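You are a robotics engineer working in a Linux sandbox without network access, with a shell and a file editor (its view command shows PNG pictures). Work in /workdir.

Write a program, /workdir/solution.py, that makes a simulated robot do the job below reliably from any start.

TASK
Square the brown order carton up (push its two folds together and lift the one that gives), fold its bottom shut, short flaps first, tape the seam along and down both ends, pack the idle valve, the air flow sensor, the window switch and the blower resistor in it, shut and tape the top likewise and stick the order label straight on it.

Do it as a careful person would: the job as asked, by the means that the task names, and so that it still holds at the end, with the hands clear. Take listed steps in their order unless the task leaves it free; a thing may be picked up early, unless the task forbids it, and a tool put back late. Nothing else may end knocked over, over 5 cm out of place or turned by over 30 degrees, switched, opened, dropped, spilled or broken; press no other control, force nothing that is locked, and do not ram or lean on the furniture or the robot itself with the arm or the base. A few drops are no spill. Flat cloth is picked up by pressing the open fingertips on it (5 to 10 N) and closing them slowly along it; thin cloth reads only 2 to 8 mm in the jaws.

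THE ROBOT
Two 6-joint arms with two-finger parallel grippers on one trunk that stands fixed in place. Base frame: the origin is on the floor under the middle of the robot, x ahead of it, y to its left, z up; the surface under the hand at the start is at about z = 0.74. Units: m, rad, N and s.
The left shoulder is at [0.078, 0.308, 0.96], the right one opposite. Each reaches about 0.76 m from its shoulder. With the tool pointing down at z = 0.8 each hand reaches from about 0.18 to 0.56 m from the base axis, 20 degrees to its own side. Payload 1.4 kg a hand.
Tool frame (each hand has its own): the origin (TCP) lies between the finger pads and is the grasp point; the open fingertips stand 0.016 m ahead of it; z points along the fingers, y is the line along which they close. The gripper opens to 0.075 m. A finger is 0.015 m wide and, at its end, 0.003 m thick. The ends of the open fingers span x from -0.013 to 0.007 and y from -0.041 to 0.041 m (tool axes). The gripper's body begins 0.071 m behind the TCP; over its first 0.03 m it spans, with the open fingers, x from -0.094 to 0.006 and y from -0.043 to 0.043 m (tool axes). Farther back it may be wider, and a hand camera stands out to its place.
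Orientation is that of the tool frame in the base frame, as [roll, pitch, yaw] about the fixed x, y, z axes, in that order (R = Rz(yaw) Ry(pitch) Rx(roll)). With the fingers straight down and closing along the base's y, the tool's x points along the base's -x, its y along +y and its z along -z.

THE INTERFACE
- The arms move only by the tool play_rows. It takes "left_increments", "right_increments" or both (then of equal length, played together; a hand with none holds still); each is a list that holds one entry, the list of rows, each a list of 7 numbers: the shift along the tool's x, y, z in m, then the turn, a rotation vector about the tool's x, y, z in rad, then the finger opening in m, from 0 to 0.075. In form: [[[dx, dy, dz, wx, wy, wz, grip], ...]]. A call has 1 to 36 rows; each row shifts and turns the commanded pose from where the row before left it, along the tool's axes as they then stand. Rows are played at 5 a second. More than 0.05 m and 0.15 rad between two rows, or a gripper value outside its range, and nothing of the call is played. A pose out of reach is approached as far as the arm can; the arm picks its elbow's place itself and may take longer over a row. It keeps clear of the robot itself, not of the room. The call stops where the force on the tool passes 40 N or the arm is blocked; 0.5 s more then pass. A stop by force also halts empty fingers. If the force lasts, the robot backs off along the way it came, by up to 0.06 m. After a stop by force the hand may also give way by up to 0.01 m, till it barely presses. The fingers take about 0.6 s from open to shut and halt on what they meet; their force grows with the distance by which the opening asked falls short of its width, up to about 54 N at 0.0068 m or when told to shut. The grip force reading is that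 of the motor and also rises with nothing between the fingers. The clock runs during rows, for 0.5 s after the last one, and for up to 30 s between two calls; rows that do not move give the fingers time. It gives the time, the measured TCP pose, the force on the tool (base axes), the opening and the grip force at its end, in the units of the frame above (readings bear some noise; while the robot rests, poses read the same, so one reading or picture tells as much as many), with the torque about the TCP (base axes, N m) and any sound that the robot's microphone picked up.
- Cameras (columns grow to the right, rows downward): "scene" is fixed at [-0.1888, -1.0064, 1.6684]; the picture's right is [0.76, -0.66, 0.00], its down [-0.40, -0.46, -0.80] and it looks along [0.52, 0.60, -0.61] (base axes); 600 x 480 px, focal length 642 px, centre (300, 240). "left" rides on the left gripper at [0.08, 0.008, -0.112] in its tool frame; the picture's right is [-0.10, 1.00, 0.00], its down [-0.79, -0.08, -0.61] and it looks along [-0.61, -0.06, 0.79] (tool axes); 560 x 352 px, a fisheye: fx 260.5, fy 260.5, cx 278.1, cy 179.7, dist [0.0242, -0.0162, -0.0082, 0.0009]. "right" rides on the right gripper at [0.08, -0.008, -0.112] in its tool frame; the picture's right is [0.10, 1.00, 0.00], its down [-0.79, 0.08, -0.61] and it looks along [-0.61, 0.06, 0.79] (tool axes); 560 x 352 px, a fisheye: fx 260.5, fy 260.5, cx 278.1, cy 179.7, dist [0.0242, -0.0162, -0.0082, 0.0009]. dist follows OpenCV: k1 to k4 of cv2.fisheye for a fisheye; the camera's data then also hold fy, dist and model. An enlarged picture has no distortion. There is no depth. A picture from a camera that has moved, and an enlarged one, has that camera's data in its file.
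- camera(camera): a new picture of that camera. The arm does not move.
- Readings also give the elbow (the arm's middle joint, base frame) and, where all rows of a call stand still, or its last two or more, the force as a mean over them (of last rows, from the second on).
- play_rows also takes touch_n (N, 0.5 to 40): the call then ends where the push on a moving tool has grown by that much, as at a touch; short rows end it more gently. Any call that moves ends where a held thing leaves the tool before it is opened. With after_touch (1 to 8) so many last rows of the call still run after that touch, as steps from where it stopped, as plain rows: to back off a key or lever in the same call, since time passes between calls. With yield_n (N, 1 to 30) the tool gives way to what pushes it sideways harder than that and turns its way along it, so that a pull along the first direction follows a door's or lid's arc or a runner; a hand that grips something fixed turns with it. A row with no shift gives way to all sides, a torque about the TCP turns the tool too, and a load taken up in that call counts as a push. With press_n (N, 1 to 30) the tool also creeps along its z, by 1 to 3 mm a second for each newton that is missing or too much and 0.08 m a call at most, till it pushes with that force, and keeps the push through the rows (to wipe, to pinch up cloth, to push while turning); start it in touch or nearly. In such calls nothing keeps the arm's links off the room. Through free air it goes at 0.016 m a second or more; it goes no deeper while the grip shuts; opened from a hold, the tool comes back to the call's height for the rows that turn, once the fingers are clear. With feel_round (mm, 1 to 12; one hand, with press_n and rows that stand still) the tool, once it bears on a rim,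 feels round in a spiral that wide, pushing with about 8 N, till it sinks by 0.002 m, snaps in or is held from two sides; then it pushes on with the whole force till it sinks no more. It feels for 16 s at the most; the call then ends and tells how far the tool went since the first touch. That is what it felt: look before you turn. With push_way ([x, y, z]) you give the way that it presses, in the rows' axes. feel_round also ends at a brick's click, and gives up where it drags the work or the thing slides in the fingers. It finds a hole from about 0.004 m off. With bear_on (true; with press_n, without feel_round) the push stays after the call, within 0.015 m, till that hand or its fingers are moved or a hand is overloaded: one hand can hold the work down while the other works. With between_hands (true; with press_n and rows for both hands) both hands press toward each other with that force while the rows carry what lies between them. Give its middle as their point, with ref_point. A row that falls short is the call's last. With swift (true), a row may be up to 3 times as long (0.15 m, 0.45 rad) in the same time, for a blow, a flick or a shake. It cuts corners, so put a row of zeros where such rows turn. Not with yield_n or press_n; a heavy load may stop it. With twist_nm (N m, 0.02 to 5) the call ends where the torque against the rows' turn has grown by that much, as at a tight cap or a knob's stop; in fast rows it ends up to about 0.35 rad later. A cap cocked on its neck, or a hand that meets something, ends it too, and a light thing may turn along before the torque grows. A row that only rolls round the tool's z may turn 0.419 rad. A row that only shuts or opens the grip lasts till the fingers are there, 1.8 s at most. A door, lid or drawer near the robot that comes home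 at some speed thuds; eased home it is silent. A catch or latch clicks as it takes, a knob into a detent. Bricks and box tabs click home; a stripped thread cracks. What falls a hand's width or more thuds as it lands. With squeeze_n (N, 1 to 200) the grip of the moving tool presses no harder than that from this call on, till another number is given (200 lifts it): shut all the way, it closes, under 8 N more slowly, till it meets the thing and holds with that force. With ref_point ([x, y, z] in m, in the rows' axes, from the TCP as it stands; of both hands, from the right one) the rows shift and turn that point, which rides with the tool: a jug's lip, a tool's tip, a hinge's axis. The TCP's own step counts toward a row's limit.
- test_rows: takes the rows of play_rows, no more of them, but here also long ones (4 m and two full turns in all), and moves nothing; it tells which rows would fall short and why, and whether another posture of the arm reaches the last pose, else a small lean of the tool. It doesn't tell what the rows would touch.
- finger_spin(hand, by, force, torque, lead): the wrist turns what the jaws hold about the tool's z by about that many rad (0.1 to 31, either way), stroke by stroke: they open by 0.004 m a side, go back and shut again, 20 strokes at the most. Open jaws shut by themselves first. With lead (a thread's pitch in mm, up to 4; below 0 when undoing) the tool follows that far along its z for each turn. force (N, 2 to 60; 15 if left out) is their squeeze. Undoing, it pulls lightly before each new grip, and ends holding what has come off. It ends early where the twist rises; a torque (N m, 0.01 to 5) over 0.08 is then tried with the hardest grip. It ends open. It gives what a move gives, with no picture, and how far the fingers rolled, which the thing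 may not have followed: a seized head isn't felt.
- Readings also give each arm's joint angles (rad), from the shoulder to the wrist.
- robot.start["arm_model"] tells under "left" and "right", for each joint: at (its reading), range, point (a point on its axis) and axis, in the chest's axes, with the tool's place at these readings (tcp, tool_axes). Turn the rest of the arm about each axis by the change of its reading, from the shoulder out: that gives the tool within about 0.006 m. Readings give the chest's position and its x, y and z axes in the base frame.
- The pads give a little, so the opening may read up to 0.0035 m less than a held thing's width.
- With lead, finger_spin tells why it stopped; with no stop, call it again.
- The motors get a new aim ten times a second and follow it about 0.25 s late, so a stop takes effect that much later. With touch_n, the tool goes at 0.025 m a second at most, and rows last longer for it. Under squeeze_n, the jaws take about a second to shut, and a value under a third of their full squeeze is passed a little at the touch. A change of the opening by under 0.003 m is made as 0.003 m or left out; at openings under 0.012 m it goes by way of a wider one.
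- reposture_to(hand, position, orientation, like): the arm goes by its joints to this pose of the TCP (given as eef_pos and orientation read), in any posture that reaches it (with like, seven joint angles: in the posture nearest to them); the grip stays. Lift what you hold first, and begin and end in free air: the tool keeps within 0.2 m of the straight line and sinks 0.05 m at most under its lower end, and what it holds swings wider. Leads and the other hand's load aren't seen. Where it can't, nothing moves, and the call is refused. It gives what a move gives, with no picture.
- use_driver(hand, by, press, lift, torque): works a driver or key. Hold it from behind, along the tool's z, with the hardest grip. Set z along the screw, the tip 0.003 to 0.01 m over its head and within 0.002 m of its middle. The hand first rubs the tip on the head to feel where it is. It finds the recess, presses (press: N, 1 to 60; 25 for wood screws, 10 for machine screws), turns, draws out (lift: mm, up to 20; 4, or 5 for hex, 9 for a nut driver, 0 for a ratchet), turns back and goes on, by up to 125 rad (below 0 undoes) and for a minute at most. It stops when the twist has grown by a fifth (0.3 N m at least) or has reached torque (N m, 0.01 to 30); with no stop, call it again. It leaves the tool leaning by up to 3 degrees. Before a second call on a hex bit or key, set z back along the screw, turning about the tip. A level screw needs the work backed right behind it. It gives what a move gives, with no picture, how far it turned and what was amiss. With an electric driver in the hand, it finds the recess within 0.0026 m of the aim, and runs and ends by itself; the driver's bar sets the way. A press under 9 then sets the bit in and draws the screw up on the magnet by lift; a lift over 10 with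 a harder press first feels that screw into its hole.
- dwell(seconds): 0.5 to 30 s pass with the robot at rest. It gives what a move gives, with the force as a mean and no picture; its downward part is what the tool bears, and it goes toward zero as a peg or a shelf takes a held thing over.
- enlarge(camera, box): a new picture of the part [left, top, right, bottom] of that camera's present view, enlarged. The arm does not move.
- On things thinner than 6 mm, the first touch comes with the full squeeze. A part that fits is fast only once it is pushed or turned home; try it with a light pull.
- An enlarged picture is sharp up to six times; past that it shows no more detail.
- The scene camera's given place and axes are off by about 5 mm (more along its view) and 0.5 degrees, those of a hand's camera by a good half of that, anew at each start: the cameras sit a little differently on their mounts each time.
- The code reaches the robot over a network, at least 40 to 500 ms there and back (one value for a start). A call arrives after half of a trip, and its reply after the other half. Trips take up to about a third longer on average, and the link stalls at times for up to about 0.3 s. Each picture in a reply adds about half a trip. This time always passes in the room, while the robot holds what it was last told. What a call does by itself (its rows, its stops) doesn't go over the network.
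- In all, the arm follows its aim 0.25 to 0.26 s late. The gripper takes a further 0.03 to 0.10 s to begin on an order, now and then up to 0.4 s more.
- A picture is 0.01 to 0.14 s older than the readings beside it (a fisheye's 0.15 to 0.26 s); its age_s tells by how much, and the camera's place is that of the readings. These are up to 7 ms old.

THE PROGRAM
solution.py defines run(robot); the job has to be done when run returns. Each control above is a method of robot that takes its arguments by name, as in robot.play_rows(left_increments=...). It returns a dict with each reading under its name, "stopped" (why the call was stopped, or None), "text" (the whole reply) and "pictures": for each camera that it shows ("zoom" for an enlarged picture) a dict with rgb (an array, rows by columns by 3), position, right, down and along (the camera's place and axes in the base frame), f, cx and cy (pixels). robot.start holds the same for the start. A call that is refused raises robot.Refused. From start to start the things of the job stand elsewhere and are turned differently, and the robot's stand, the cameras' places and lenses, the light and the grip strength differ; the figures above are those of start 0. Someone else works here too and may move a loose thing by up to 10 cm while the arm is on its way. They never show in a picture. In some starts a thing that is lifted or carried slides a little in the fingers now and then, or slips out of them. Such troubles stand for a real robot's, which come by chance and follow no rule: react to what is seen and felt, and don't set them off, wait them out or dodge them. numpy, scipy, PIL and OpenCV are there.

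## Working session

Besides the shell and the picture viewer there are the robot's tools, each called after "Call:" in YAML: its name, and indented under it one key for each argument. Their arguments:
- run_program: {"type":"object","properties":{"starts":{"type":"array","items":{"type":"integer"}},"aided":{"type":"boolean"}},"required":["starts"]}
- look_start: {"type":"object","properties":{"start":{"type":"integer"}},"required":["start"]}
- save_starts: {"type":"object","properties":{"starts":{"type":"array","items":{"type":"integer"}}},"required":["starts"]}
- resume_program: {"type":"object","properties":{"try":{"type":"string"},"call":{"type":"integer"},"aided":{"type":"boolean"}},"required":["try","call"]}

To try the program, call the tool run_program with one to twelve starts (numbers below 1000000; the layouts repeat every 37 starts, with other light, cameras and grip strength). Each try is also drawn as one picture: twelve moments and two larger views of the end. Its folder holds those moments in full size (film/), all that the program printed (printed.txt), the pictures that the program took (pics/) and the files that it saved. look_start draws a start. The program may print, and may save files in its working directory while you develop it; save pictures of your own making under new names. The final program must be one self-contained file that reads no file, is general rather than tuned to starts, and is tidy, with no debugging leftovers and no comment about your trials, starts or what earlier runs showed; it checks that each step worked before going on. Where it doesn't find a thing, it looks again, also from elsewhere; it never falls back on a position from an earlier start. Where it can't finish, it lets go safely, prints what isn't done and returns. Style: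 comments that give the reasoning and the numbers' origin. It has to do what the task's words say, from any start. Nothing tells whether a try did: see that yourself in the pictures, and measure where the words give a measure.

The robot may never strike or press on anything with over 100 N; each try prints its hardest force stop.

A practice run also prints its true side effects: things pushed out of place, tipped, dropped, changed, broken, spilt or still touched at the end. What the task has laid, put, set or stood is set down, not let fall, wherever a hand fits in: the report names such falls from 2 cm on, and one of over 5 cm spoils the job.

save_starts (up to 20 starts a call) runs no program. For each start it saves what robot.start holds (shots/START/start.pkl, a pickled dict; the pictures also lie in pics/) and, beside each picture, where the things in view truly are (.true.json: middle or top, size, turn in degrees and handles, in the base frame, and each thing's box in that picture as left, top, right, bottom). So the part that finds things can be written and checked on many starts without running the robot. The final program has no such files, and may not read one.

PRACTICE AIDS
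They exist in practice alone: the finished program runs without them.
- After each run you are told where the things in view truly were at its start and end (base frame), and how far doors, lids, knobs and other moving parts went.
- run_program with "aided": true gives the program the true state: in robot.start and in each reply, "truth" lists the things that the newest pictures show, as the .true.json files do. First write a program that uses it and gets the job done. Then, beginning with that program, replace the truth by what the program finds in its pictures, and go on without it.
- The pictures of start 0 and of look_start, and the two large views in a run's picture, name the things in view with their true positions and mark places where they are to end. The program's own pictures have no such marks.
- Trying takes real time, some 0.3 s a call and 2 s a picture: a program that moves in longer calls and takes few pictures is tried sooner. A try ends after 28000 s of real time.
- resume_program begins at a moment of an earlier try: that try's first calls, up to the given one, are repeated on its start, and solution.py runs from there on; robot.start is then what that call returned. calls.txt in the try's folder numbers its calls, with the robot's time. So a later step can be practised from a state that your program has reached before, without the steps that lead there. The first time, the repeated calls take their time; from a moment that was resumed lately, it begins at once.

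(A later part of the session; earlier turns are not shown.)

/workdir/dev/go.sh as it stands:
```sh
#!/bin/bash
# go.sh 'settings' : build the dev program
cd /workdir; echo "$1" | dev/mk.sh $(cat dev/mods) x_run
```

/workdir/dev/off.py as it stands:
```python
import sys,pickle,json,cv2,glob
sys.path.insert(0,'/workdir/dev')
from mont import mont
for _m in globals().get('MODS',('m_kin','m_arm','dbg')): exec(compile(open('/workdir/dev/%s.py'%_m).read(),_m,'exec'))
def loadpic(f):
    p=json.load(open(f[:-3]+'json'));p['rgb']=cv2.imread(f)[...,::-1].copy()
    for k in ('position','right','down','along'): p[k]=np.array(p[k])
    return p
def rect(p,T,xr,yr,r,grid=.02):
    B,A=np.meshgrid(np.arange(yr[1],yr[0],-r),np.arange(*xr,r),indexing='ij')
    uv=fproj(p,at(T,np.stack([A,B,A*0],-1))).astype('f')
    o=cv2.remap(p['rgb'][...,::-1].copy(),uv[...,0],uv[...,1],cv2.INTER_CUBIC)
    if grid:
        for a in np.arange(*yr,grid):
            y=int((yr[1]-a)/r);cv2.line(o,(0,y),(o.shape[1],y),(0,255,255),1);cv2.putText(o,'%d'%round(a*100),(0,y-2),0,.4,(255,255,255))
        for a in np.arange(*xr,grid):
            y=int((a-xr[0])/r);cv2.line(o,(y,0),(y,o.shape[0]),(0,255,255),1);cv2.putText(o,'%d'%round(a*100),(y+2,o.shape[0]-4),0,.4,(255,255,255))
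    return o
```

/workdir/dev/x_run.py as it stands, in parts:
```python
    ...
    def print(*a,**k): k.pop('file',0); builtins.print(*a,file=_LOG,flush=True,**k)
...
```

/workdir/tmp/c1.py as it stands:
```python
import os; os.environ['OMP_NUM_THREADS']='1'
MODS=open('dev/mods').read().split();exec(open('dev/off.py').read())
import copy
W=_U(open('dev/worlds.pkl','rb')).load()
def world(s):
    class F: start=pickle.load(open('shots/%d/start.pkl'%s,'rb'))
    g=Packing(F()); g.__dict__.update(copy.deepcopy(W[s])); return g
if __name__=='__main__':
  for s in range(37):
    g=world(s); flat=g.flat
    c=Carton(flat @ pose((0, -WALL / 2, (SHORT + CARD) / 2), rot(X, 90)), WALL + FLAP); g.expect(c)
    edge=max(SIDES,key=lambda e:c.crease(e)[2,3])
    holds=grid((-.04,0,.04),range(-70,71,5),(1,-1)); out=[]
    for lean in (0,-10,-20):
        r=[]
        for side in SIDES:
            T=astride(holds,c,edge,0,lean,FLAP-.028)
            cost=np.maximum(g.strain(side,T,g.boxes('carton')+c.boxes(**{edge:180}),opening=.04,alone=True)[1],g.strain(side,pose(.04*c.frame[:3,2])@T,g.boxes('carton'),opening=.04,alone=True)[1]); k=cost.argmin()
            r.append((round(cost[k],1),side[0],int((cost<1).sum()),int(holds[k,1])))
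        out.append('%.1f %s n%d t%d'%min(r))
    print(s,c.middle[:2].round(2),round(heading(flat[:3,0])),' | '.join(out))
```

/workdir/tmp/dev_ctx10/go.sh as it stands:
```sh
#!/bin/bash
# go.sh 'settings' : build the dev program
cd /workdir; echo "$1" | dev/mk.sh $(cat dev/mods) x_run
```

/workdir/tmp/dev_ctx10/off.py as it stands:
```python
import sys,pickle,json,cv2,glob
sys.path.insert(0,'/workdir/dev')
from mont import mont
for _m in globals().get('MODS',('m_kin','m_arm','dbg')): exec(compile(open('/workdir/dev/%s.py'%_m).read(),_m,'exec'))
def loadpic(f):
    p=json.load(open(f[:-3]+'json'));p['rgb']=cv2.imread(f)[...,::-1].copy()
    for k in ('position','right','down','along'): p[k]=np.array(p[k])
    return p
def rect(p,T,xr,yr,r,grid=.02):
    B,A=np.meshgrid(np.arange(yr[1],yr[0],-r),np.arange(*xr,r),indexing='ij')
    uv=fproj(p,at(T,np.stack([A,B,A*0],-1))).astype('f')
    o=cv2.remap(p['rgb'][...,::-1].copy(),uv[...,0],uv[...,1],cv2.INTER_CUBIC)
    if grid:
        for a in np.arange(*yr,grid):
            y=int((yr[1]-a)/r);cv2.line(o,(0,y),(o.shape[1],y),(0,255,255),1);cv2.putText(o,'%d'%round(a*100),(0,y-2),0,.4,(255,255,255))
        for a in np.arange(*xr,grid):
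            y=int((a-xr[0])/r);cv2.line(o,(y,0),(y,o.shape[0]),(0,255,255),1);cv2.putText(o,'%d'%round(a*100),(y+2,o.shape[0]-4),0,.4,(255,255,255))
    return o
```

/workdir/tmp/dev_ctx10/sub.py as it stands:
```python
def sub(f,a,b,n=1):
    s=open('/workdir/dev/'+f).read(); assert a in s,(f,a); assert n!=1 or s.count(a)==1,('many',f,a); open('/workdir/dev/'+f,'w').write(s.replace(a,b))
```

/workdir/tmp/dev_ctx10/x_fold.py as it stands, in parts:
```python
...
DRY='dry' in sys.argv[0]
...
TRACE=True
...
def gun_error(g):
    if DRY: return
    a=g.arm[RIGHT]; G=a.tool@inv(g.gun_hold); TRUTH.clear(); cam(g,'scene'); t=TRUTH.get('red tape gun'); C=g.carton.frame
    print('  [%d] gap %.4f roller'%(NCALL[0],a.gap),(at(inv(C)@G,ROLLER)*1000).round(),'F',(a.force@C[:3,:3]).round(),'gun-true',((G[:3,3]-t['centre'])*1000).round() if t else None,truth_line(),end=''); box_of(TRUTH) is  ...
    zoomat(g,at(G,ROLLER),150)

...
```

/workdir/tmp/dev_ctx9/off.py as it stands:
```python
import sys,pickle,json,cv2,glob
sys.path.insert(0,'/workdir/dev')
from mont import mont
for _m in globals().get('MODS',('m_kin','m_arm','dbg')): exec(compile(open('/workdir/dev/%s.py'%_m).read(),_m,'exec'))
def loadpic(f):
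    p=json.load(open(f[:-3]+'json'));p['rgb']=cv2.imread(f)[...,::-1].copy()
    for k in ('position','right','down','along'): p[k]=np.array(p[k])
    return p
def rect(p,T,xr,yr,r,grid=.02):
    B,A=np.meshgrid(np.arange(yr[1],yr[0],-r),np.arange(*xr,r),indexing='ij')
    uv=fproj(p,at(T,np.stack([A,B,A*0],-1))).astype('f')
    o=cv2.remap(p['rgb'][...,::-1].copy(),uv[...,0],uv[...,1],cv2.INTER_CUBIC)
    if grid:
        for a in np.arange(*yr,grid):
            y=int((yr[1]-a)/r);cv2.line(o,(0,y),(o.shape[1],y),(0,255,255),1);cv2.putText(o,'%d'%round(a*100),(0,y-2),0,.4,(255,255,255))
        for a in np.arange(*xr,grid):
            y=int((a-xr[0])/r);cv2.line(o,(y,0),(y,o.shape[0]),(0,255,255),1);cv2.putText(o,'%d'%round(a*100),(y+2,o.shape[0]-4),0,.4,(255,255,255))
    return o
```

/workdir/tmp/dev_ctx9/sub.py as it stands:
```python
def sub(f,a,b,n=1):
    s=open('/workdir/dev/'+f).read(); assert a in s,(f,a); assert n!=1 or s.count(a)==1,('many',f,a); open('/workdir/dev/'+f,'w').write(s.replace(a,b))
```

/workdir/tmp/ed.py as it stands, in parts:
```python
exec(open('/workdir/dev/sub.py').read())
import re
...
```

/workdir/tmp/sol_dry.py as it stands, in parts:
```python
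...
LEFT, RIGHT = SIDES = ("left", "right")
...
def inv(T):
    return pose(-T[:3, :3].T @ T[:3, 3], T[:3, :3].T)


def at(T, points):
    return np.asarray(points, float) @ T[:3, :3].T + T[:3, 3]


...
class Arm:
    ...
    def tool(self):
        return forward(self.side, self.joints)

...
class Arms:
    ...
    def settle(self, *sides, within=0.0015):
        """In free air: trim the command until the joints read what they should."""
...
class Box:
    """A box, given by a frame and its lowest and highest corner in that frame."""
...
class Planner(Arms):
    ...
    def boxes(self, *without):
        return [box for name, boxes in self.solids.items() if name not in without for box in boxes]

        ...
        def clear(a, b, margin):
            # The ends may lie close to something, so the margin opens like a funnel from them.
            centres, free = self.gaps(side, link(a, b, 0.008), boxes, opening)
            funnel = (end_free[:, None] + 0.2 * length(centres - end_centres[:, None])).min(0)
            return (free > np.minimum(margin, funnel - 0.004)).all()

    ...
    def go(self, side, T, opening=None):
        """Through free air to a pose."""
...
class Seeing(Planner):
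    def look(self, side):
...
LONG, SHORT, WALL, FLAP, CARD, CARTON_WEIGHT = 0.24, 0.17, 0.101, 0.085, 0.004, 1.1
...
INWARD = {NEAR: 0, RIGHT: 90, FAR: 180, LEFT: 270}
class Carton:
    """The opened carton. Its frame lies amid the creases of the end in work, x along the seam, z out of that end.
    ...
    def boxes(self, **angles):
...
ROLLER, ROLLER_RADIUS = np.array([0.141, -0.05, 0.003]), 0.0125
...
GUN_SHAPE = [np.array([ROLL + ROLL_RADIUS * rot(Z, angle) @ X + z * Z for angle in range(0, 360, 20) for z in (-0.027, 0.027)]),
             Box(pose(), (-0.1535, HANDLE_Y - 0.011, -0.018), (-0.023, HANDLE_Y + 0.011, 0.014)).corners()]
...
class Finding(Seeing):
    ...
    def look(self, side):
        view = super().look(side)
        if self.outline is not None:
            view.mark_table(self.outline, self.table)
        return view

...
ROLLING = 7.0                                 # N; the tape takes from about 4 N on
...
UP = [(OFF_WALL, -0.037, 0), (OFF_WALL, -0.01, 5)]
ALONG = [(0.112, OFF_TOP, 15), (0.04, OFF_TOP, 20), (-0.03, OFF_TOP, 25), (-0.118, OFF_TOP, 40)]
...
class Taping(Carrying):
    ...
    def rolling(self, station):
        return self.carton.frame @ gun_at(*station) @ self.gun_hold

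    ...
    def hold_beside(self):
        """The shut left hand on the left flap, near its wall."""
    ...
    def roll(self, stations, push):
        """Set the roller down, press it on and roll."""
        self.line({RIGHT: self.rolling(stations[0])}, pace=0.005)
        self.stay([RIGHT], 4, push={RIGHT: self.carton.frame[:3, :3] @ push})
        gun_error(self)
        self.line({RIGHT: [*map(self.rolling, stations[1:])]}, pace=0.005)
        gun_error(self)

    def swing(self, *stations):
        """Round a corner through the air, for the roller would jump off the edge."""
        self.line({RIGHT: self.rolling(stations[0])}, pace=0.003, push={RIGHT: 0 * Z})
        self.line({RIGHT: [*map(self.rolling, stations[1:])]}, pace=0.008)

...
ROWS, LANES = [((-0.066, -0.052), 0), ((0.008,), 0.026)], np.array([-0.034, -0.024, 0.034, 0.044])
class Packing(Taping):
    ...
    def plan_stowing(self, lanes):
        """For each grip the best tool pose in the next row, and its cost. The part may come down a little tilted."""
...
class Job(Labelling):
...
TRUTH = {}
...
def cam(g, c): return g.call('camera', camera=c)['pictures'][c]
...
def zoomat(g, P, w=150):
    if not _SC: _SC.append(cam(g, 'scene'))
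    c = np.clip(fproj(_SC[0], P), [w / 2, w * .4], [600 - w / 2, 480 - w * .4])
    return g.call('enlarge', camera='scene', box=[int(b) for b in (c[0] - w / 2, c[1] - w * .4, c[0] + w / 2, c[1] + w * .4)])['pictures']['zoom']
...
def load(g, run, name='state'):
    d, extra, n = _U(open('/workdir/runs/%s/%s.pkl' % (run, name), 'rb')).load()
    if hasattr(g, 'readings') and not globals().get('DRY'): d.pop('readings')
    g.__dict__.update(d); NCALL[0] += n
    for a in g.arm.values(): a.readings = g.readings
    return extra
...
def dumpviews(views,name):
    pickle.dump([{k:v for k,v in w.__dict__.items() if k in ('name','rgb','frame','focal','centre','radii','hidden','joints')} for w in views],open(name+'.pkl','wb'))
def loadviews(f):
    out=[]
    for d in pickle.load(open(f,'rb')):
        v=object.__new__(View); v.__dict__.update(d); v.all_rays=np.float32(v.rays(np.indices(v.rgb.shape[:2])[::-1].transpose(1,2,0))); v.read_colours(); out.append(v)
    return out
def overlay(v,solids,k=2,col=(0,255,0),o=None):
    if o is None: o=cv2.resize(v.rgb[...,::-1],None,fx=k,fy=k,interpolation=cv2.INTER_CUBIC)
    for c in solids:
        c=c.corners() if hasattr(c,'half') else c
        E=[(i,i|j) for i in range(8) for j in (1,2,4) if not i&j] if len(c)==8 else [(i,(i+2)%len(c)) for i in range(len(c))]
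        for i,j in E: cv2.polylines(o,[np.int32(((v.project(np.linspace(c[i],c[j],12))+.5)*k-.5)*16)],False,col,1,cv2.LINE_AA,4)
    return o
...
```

```bash
cd /workdir; python3 - <<'E'
exec(open('/workdir/dev/sub.py').read())
sub('x_fold.py','''    if DRY: return
    a=g.arm[RIGHT]; G=a.tool@inv(g.gun_hold); TRUTH.clear(); cam(g,'scene'); t=TRUTH.get('red tape gun'); C=g.carton.frame
''','''    if DRY or not g.carton: return
    a=g.arm[RIGHT]; G=a.tool@inv(g.gun_hold); TRUTH.clear(); TRACE>1 and cam(g,'scene'); t=TRUTH.get('red tape gun'); C=g.carton.frame
''')
sub('x_fold.py',"    zoomat(g,at(G,ROLLER),150)","    TRACE>1 and zoomat(g,at(G,ROLLER),150)")
sub('x_fold.py',"""    if DRY: return
    a=g.arm[side]; TRUTH.clear(); cam(g,'scene'); t=TRUTH.get('order label'""","""    if DRY or TRACE<2: return
    a=g.arm[side]; TRUTH.clear(); cam(g,'scene'); t=TRUTH.get('order label'""")
E
cat > tmp/e1.py <<'E'
def run(robot):
    g=Job(robot); load(g,'079_start40','held4'); V=[]
    def shot():
        for h in SIDES[::-1] if len(V)<5 else [RIGHT]:
            v=g.look(h); V.append(v)
        pickle.dump((g.arm[RIGHT].tool,g.carton.frame,g.gun_hold,dict(TRUTH)),open('st%d.pkl'%len(V),'wb'))
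    g.go(RIGHT, g.rolling((0.165, *UP[0][1:]))); g.settle(RIGHT); shot()
    g.roll(UP, -6 * X)
    g.swing((0.14, 0, 8), (0.138, 0.025, 12), (0.112, 0.028, 15)); shot()
    g.roll(ALONG[:2], -ROLLING * Z); g.hold_beside(); shot()
    g.roll(ALONG[1:3], -ROLLING * Z); shot()
    g.roll(ALONG[2:], -ROLLING * Z); shot()
    dumpviews(V,'views')
E
dev/go.sh "$(cat tmp/e1.py)"
```

```text
(no output)
```

Call:
resume_program:
  try: "079_start40"
  call: 496
  aided: true

```text
start 40: the program ran to its end; ended at 1179 s after 36 calls; force stops 0; side effects: wj carton front top is still touched; wj tape gun is still touched; picture: runs/080_start40/film.png
truly, at the start (base frame, m): brown order carton middle [0.402, -0.369, 0.737], turned -110.0 degrees; idle valve middle [0.398, 0.056, 0.753], turned 34.0 degrees; brown order carton inside top [0.36, -0.354, 0.824], turned -110.0 degrees; air flow sensor middle [0.337, -0.088, 0.748], turned 26.0 degrees; window switch middle [0.632, -0.018, 0.751], turned -141.0 degrees; blower resistor middle [0.469, -0.097, 0.75], turned 140.0 degrees; order label middle [0.642, -0.147, 0.81], turned -105.0 degrees; brown order carton left bottom flap middle [0.33, -0.305, 0.744], turned to 0.0 degrees (shut 90.0, open 0.0); brown order carton front bottom flap middle [0.314, -0.337, 0.737], turned to 0.0 degrees (shut 90.0, open 0.0); brown order carton left wall middle [0.414, -0.336, 0.744], turned to 2.0 degrees (shut 90.0, open 0.0); brown order carton back bottom flap middle [0.256, -0.496, 0.747], turned to 0.0 degrees (shut 90.0, open 0.0); brown order carton back wall middle [0.344, -0.529, 0.747], turned to 178.0 degrees (shut 90.0, open 0.0); brown order carton left top flap middle [0.499, -0.367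, 0.744], turned to 0.0 degrees (shut 90.0, open 0.0); brown order carton front top flap middle [0.49, -0.402, 0.737], turned to 0.0 degrees (shut 90.0, open 0.0); brown order carton back top flap middle [0.432, -0.561, 0.747], turned to 0.0 degrees (shut 90.0, open 0.0)
truly, at the end (base frame, m): brown order carton middle [0.492, -0.164, 0.787], turned -49.0 degrees; order label middle [0.642, -0.147, 0.81], turned -105.0 degrees; red tape gun middle [0.357, -0.124, 0.987], turned -47.0 degrees; brown order carton front top flap middle [0.459, -0.193, 0.838], turned to 90.3 degrees (shut 90.0, open 0.0); brown order carton left top flap middle [0.374, -0.162, 0.834], turned to 90.0 degrees (shut 90.0, open 0.0); brown order carton left wall middle [0.346, -0.129, 0.787], turned to 89.9 degrees (shut 90.0, open 0.0); brown order carton front bottom flap middle [0.459, -0.193, 0.737], turned to 90.0 degrees (shut 90.0, open 0.0); brown order carton back top flap middle [0.393, -0.25, 0.838], turned to 90.3 degrees (shut 90.0, open 0.0); brown order carton back wall middle [0.361, -0.278, 0.788], turned to 90.1 degrees (shut 90.0, open 0.0); label feeder middle [0.667, -0.154, 0.773], turned -105.0 degrees
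truly, parts that move: brown order carton left bottom flap turns from 90 (shut) to 0 (open) degrees: 0 at the start, 0 to 121.2 on the way, 89.7 at the end; brown order carton front bottom flap turns from 90 (shut) to 0 (open) degrees: 0 at the start, -4.9 to 90.5 on the way, 90 at the end; brown order carton left wall turns from 90 (shut) to 0 (open) degrees: 2 at the start, 2 to 135 on the way, 89.9 at the end; brown order carton back bottom flap turns from 90 (shut) to 0 (open) degrees: 0 at the start, -7.2 to 90.3 on the way, 90 at the end; brown order carton back wall turns from 90 (shut) to 0 (open) degrees: 178 at the start, 45 to 178 on the way, 90.1 at the end; brown order carton left top flap turns from 90 (shut) to 0 (open) degrees: 0 at the start, 0 to 127 on the way, 90 at the end; brown order carton front top flap turns from 90 (shut) to 0 (open) degrees: 0 at the start, -0.8 to 90.3 on the way, 90.3 at the end; brown order carton back top flap turns from 90 (shut) to 0 (open) degrees: 0 at the start, -3.8 to 90.3 on the way, 90.3 at the end
```

```bash
cd /workdir; cat runs/080_start40/log.txt | cut -c1-150; cat > tmp/v1.py <<'E'
exec(open('tmp/c1.py').read().split("if __name")[0])
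import glob
V=loadviews('runs/080_start40/views.pkl'); st={int(f.split('st')[-1][:-4]):pickle.load(open(f,'rb')) for f in glob.glob('runs/080_start40/st*.pkl')}
ims=[]
for i,v in enumerate(V):
    tool,C,hold,T=st[min(k for k in st if k>i)]; G=tool@inv(hold)
    c=Carton(C,WALL,0,dict.fromkeys(INWARD,90))
    o=overlay(v,c.boxes(),1); roller=Box(G,ROLLER-(.0125,.0125,.026),ROLLER+(.0125,.0125,.026))
    overlay(v,[at(G,s) for s in GUN_SHAPE]+[roller],1,(255,0,255),o); ims.append(o[:,40:520])
ims+= [ims[0]*0]*(-len(ims)%3)
cv2.imwrite('tmp/a.png',np.vstack([np.hstack(ims[i:i+3]) for i in range(0,len(ims),3)]))
E
python3 tmp/v1.py
```

```text
  [700] gap 0.0217 roller [120.  12. -35.] F [ 9.  2. -5.] gun-true None 
   >> [701] heard: rip
  [701] gap 0.0217 roller [119.  13.  -9.] F [11.  2. -5.] gun-true None 
  [708] gap 0.0217 roller [123.  -9. -13.] F [ 2. -1. -2.] gun-true None 
   >> [709] heard: rip
  [709] gap 0.0217 roller [77.  4. 10.] F [3. 2. 3.] gun-true None 
beside left[   0.62 1038.79] [(32, -54, 16)]
  [718] gap 0.0217 roller [75.  5. 10.] F [4. 3. 3.] gun-true None 
   >> [719] heard: rip, rip, rip
  [719] gap 0.0217 roller [ 6. 12. 10.] F [3. 2. 4.] gun-true None 
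  [723] gap 0.0217 roller [ 7. 12. 10.] F [3. 2. 4.] gun-true None 
   >> [724] heard: rip
  [724] gap 0.0217 roller [-67.  14.  12.] F [ 2. -1.  4.] gun-true None 
```

View /workdir/tmp/a.png

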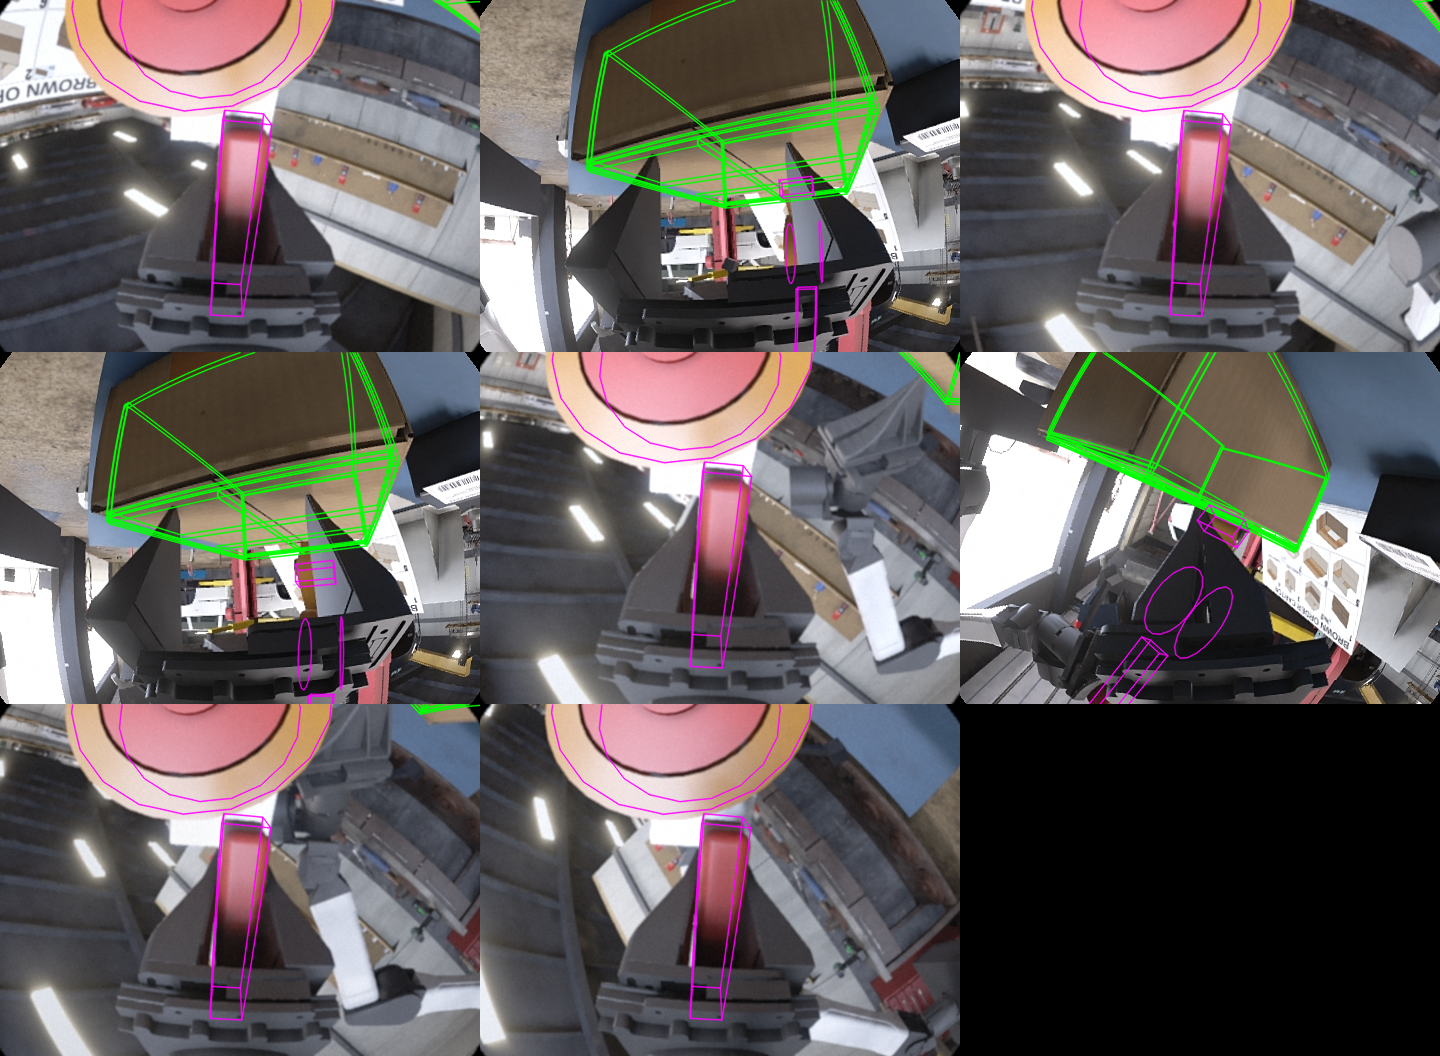

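```bash
cd /workdir; sed -n '1,66p;78,125p' dev/m_eyes.py; for s in 40 46; do grep -E "seen|gun match" runs/079_start$s/log.txt | sed -E 's/shear.*true[^[]*/ /; s/t=[0-9]+ //; s/match //' | tr -s ' ' | tr '\n' ';'; echo; done
```

```text
# ------------------------------------------------------------------ looking round
# The readings are off by a degree or two in every joint, anew at each start. Both hands
# first take pictures from these postures (degrees; left, right). They stay 0.12 m over the table
# and short of the sheet's stand, see all of the table twice, and tell the joints' errors apart.

TOUR = np.radians([[[-35, 5, 80, 60, -40, -105], [-55, -5, 95, 75, 30, -10]],
                   [[-65, 30, 60, 65, 20, -35], [-55, -5, 140, 10, 45, 10]],
                   [[-30, -5, 90, 70, 0, -5], [-20, -40, 120, 60, 20, 40]],
                   [[-75, 0, 145, 35, 75, 60], [-30, -45, 130, 30, -5, -20]],
                   [[-25, -10, 75, 70, -10, -80], [25, -5, 110, 75, -30, -25]],
                   [[10, -25, 105, 50, -40, -5], [55, 0, 70, 75, -10, -10]],
                   [[30, -15, 140, 30, -35, -50], [50, 20, 55, 75, -25, 60]]])


def matched_rays(views):
    """For each two views, the rays to the features that both show."""
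    sift, found, pairs = cv2.SIFT_create(1500, contrastThreshold=0.02), [], {}
    for view in views:
        points, looks = sift.detectAndCompute(cv2.cvtColor(view.rgb, cv2.COLOR_RGB2GRAY), np.uint8(~view.hidden))
        if len(points) < 2:
            raise Failed("a hand's camera shows nothing")
        found.append((view.rays([point.pt for point in points]), np.sqrt(looks / looks.sum(1, keepdims=True))))
    for i, j in zip(*np.triu_indices(len(views), 1)):
        alike = found[i][1] @ found[j][1].T
        best, (second, first) = alike.argmax(1), np.partition(alike, -2, 1)[:, -2:].T
        sure = (1 - first < 0.6 * (1 - second)) & (alike.argmax(0)[best] == np.arange(len(best)))
        if sure.sum() >= 15:
            pairs[i, j] = found[i][0][sure], found[j][0][best[sure]]
    return pairs


def calibrate(views):
    """The joint offsets and camera mounts with which matched rays meet; the views' frames are put right too.
    Gives six offsets and the mount's shift and turn for each arm."""
    pairs, count = matched_rays(views), len(views)
    # The spread of each unknown, as the robot's description has it; each single posture may be off by 0.06 degrees.
    spread = np.r_[np.tile([0.02, 0.008, 0.008, 0.06, 0.04, 0.06] + [0.002, 0.002, 0.006] + [0.005] * 3, 2), [0.001] * 6 * count]
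    mounts = [inv(forward(view.name, view.joints)) @ view.frame for view in views]
    errors = np.zeros(len(spread))
    for tolerance in (0.05, 0.02, 0.008, 0.004, 0.002, 0.002, 0.002):
        effects = np.zeros((count, 6, len(errors)))       # of each unknown on each camera's place and turn
        for k, view in enumerate(views):
            arm, own = 12 * SIDES.index(view.name) + np.arange(12), 24 + 6 * k + np.arange(6)
            tool, points, axes = skeleton(view.name, view.joints + errors[arm[:6]] + errors[own])
            view.frame = tool @ mounts[k] @ pose(errors[arm[6:9]], turn_by(errors[arm[9:]]))
            effects[k][:, arm[:6]] = effects[k][:, own] = np.c_[cross(axes, view.frame[:3, 3] - points), axes].T
            effects[k][:3, arm[6:9]] = effects[k][3:, arm[9:]] = view.frame[:3, :3]
        curvature, slope = np.diag(spread ** -2), errors / spread ** 2
        for (i, j), (a, b) in pairs.items():
            a, b = a @ views[i].frame[:3, :3].T, b @ views[j].frame[:3, :3].T
            base = views[i].frame[:3, 3] - views[j].frame[:3, 3]
            scale = np.hypot(length(cross(a, base)), length(cross(b, base)))
            miss = cross(a, b) @ base / scale
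            shift = cross(a, b) - np.outer(cross(a, b) @ unit(base), unit(base))
            rows = np.c_[shift, cross(a, cross(b, base)), -shift, cross(b, cross(base, a))] / scale[:, None]
            weighed = rows.T / (1 + (miss / tolerance) ** 2) ** 2 / 0.002 ** 2
            effect = np.vstack(effects[[i, j]])
            curvature += effect.T @ (weighed @ rows) @ effect
            slope += effect.T @ (weighed @ miss)
        errors -= np.linalg.solve(curvature, slope)
    return errors[:24].reshape(2, 12)


class Seeing(Planner):

    def survey(self):
        """Pictures of the whole table, which also calibrate the arms."""
        views = []
        for arm in self.arm.values():
            arm.grip = 0
        for postures in TOUR:
            rows = 3 + int(max(np.abs((q - self.arm[side].q) * SWEEP).max() for side, q in zip(SIDES, postures)) / 0.03)
            self.play({side: [*np.linspace(self.arm[side].q, q, rows), q, q] for side, q in zip(SIDES, postures)})
            views += [self.look(side) for side in SIDES]
        for arm, errors in zip(self.arm.values(), calibrate(views)):
            arm.offset, arm.mount = errors[:6], pose(errors[6:9], turn_by(errors[9:]))
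            arm.q = arm.q + arm.offset
        self.eye = {view.name: (inv(self.arm[view.name].tool) @ view.frame, view, ~view.hidden) for view in views[-2:]}
        return views

    def share_seen(self, side, tools, points, past=()):
        """How many of these points the hand's camera shows, past the fingers and some boxes, for each tool pose."""
        mount, view, clear = self.eye[side]
        cameras = tools @ mount
        ways = points - cameras[:, None, :3, 3]
        shown = view.sample(clear, at(view.frame, ways @ cameras[:, :3, :3]))
        for box in past:
            shown *= box.entry(cameras[:, None, :3, 3], ways) > 1
        return shown.mean(1)

    def look_at(self, side, points, distance, again=0, past=()):
        """Move the hand no more than it takes to see the points from above, and look. Each time again it goes elsewhere."""
        arm, middle = self.arm[side], points.mean(0)
        random = np.random.default_rng(again)
        q = np.clip(arm.q + random.normal(0, 0.7, (6000, 6)) * random.uniform(size=(6000, 1)), LOW + 0.1, HIGH - 0.1)
        tools = forward(side, q)
        way = middle - (tools @ self.eye[side][0])[:, :3, 3]
        travel = np.abs((q - arm.q) * SWEEP).max(1)
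        costs = (2 * np.abs(travel - 0.2 * (again > 0)) - 3 * self.share_seen(side, tools, points, past) + 1.5 * unit(way)[:, 2]
                 + 2 * np.log(length(way) / distance) ** 2 + 10 * (q[:, 2] < 0.6))
        good = np.argsort(costs)[:500]
        cramped = self.gaps(side, q[good], self.boxes())[1].min(1) < 0.035
        self.go(side, tools[good[cramped.argmin()]], 0)
        return self.look(side)
 gun 0.95 [ 0.363 -0.774 0.757] [27. 2. -7.] 3.3; seen [55] 0.990 [ 0.423 -0.345 0.815] yaw -111.4 [18. 4. -9.] 2.3; seen [73] 0.984 [ 0.431 -0.263 0.863] yaw -50.0 [24. 17. -9.] 11.6; seen [87] 0.984 [ 0.422 -0.251 0.863] yaw -52.7 [21. 6. -8.] 4.3; seen [102] 0.916 [ 0.42 -0.254 0.863] yaw -53.6 [13. 9. -8.] 2.2; seen [112] 0.971 [ 0.424 -0.264 0.863] yaw -48.8 [15. 9. -8.] 2.3; seen [126] 0.914 [ 0.423 -0.268 0.863] yaw -49.7 [18. 6. -8.] 1.6; seen [139] 0.963 [ 0.407 -0.241 0.863] yaw -51.0 [14. 4. -8.] 1.9; seen [148] 0.976 [ 0.441 -0.275 0.863] yaw -50.7 [19. 7. -8.] 1.6; gun 0.97 [ 0.361 -0.775 0.757] [25. 1. -7.] 2.9; seen [238] 0.986 [ 0.443 -0.275 0.863] yaw -49.3 [16. 8. -8.] 1.3; seen [246] 0.991 [ 0.496 -0.344 0.863] yaw -70.8 [21. 9. -8.] -0.9; seen [254] 0.980 [ 0.45 -0.363 0.863] yaw -75.0 [17. 6. -8.] 0.4; seen [273] 0.970 [ 0.395 -0.36 0.78 ] yaw -56.9 [17. 6. -7.] 1.8; seen [288] 0.981 [ 0.413 -0.277 0.78 ] yaw -60.6 [21. 21. -6.] -0.8; seen [308] 0.982 [ 0.415 -0.278 0.78 ] yaw -59.5 [17. 5. -7.] 1.5; seen [329] 0.979 [ 0.409 -0.28 0.78 ] yaw -60.5 [17. 5. -7.] 1.1; seen [351] 0.968 [ 0.406 -0.278 0.78 ] yaw -60.2 [15. 8. -7.] 1.5; seen [387] 0.978 [ 0.407 -0.279 0.78 ] yaw -60.3 [17. 6. -7.] 1.4; seen [395] 0.978 [ 0.46 -0.241 0.78 ] yaw -53.4 [20. 11. -8.] 1.5; seen [410] 0.977 [ 0.459 -0.239 0.78 ] yaw -52.7 [16. 8. -7.] 1.8; seen [425] 0.954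 [ 0.458 -0.237 0.78 ] yaw -53.5 [15. 10. -7.] 1.1; seen [436] 0.958 [ 0.46 -0.24 0.78] yaw -52.4 [15. 9. -7.] 1.7; seen [450] 0.992 [ 0.462 -0.243 0.78 ] yaw -52.6 [19. 5. -7.] 1.3; seen [462] 0.912 [ 0.455 -0.242 0.78 ] yaw -51.4 [15. 3. -7.] 1.8; seen [474] 0.949 [ 0.441 -0.218 0.78 ] yaw -47.4 [15. 3. -7.] 1.5; gun 0.96 [ 0.362 -0.778 0.757] [25. 1. -7.] 2.8; seen [563] 0.968 [ 0.438 -0.213 0.78 ] yaw -47.9 [13. 8. -7.] 0.9; gun 1.00 [ 0.362 -0.778 0.757] [25. 6. -7.] 1.6; seen [667] 0.965 [ 0.449 -0.223 0.78 ] yaw -48.0 [13. 9. -7.] 1.3; gun 1.00 [ 0.355 -0.778 0.757] [26. 5. -7.] 1.6; seen [755] 0.969 [ 0.449 -0.224 0.78 ] yaw -48.2 [12. 8. -7.] 1.3; gun 1.00 [ 0.356 -0.775 0.757] [24. 5. -7.] 1.2;
 gun 0.97 [ 0.508 -0.588 0.755] [ 6. 3. -7.] 2.6; seen [66] 0.993 [ 0.498 -0.119 0.813] yaw -105.7 [ 7. 2. -9.] 0.6; seen [81] 0.977 [ 0.466 -0.146 0.861] yaw -45.7 [-1. 4. -8.] 0.4; seen [95] 0.977 [ 0.453 -0.133 0.861] yaw -45.8 [-1. 4. -9.] 1.0; seen [110] 0.917 [ 0.459 -0.135 0.861] yaw -45.4 [-2. 3. -9.] 0.1; seen [120] 0.971 [ 0.463 -0.138 0.861] yaw -41.7 [ 2. 5. -9.] -0.1; seen [134] 0.982 [ 0.455 -0.141 0.861] yaw -41.0 [ 0. 6. -9.] 0.5; seen [147] 0.987 [ 0.461 -0.13 0.861] yaw -41.4 [ 2. 6. -9.] 1.9; seen [156] 0.981 [ 0.484 -0.151 0.861] yaw -41.7 [ 1. 3. -9.] 0.5; gun 0.96 [ 0.505 -0.588 0.755] [ 3. 3. -7.] 2.1; gun 0.98 [ 0.509 -0.57 0.755] [ 2. 5. -7.] -0.1; seen [267] 0.982 [ 0.486 -0.151 0.861] yaw -41.0 [ 2. 2. -9.] 1.0; seen [276] 0.993 [ 0.525 -0.105 0.861] yaw -60.9 [ 1. 5. -9.] 0.5; seen [294] 0.984 [ 0.543 -0.143 0.815] yaw -67.0 [-1. 4. -7.] 0.1; seen [312] 0.967 [ 0.451 -0.19 0.778] yaw -81.1 [-41. -3. -61.] -0.1; seen [329] 0.986 [ 0.506 -0.079 0.813] yaw -96.9 [ 4. -1. -9.] -0.4; seen [342] 0.991 [ 0.502 -0.116 0.778] yaw -39.5 [ 5. 6. -7.] 0.4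; seen [360] 0.977 [ 0.503 -0.121 0.778] yaw -39.7 [ 6. 1. -7.] 0.3; seen [390] 0.979 [ 0.502 -0.122 0.778] yaw -40.1 [ 4. 0. -7.] -0.2; seen [425] 0.961 [ 0.506 -0.122 0.778] yaw -42.2 [ 1. 5. -7.] -0.5; seen [460] 0.951 [ 0.505 -0.124 0.778] yaw -41.5 [ 1. 3. -7.] 0.2; seen [477] 0.989 [ 0.504 -0.123 0.778] yaw -41.5 [ 2. 2. -7.] 0.2; seen [490] 0.917 [ 0.499 -0.118 0.778] yaw -42.0 [-1. 5. -7.] -0.5; seen [499] 0.966 [ 0.505 -0.125 0.778] yaw -40.1 [-0. 6. -7.] -0.2; seen [512] 0.924 [ 0.535 -0.095 0.778] yaw -28.8 [ 1. 6. -7.] 0.4; seen [524] 0.973 [ 0.529 -0.123 0.778] yaw -30.2 [-3. -2. -7.] -0.1; seen [535] 0.980 [ 0.529 -0.157 0.778] yaw -30.2 [-3. -2. -7.] 0.4; seen [546] 0.991 [ 0.527 -0.193 0.778] yaw -29.1 [-1. 0. -7.] 1.2; seen [557] 0.990 [ 0.53 -0.235 0.778] yaw -28.7 [-1. 0. -7.] 0.4;
```

```bash
cd /workdir; cat > tmp/st.py <<'E'
exec(open('tmp/c1.py').read().split("if __name")[0])
DRY=True
def state(run,name):
    class F: start=pickle.load(open('shots/1/start.pkl','rb'))
    g=Job(F()); load(g,run,name); return g
E
cat > tmp/e2.py <<'E'
exec(open('tmp/st.py').read())
for run in ('079_start46','079_start40'):
    g=state(run,'s8'); g.packed=2
    for along,slide in ((-.075,0),(-.066,0),(-.052,0),(.008,.026),(.008,.036),(.014,.032),(.014,.04),(.014,.05),(.06,0)):
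        ROWS[1]=((along,),slide); out=[]
        for lanes in (LANES[:2],LANES[2:]):
            P,c=g.plan_stowing(lanes); k=np.argsort(c)[:1]; out.append('%.1f n%d g%d'%(c.min(),(c<c.min()+1).sum(),k[0]))
        print(run,along,slide,out)
E
python3 tmp/e2.py
```

```text
079_start46 -0.075 0 ['3.3 n6 g66', '2.6 n3 g54']
079_start46 -0.066 0 ['3.3 n10 g68', '2.5 n3 g55']
079_start46 -0.052 0 ['3.7 n11 g42', '2.1 n3 g55']
079_start46 0.008 0.026 ['4.3 n9 g59', '3.8 n7 g58']
079_start46 0.008 0.036 ['4.3 n6 g59', '4.4 n3 g60']
079_start46 0.014 0.032 ['4.5 n5 g59', '5.1 n5 g59']
079_start46 0.014 0.04 ['5.8 n4 g59', '8.0 n3 g61']
079_start46 0.014 0.05 ['7.4 n6 g48', '8.0 n3 g61']
079_start46 0.06 0 ['2.7 n14 g2', '1.7 n7 g30']
079_start40 -0.075 0 ['3.3 n7 g66', '2.6 n3 g55']
079_start40 -0.066 0 ['3.3 n9 g68', '2.5 n3 g55']
079_start40 -0.052 0 ['3.7 n11 g42', '2.1 n4 g55']
079_start40 0.008 0.026 ['4.2 n9 g47', '3.9 n7 g32']
079_start40 0.008 0.036 ['4.7 n6 g59', '4.1 n3 g60']
079_start40 0.014 0.032 ['4.5 n5 g59', '4.6 n2 g59']
079_start40 0.014 0.04 ['5.8 n4 g59', '8.0 n2 g61']
079_start40 0.014 0.05 ['7.4 n6 g48', '8.0 n2 g61']
079_start40 0.06 0 ['2.7 n17 g2', '1.7 n7 g30']
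```

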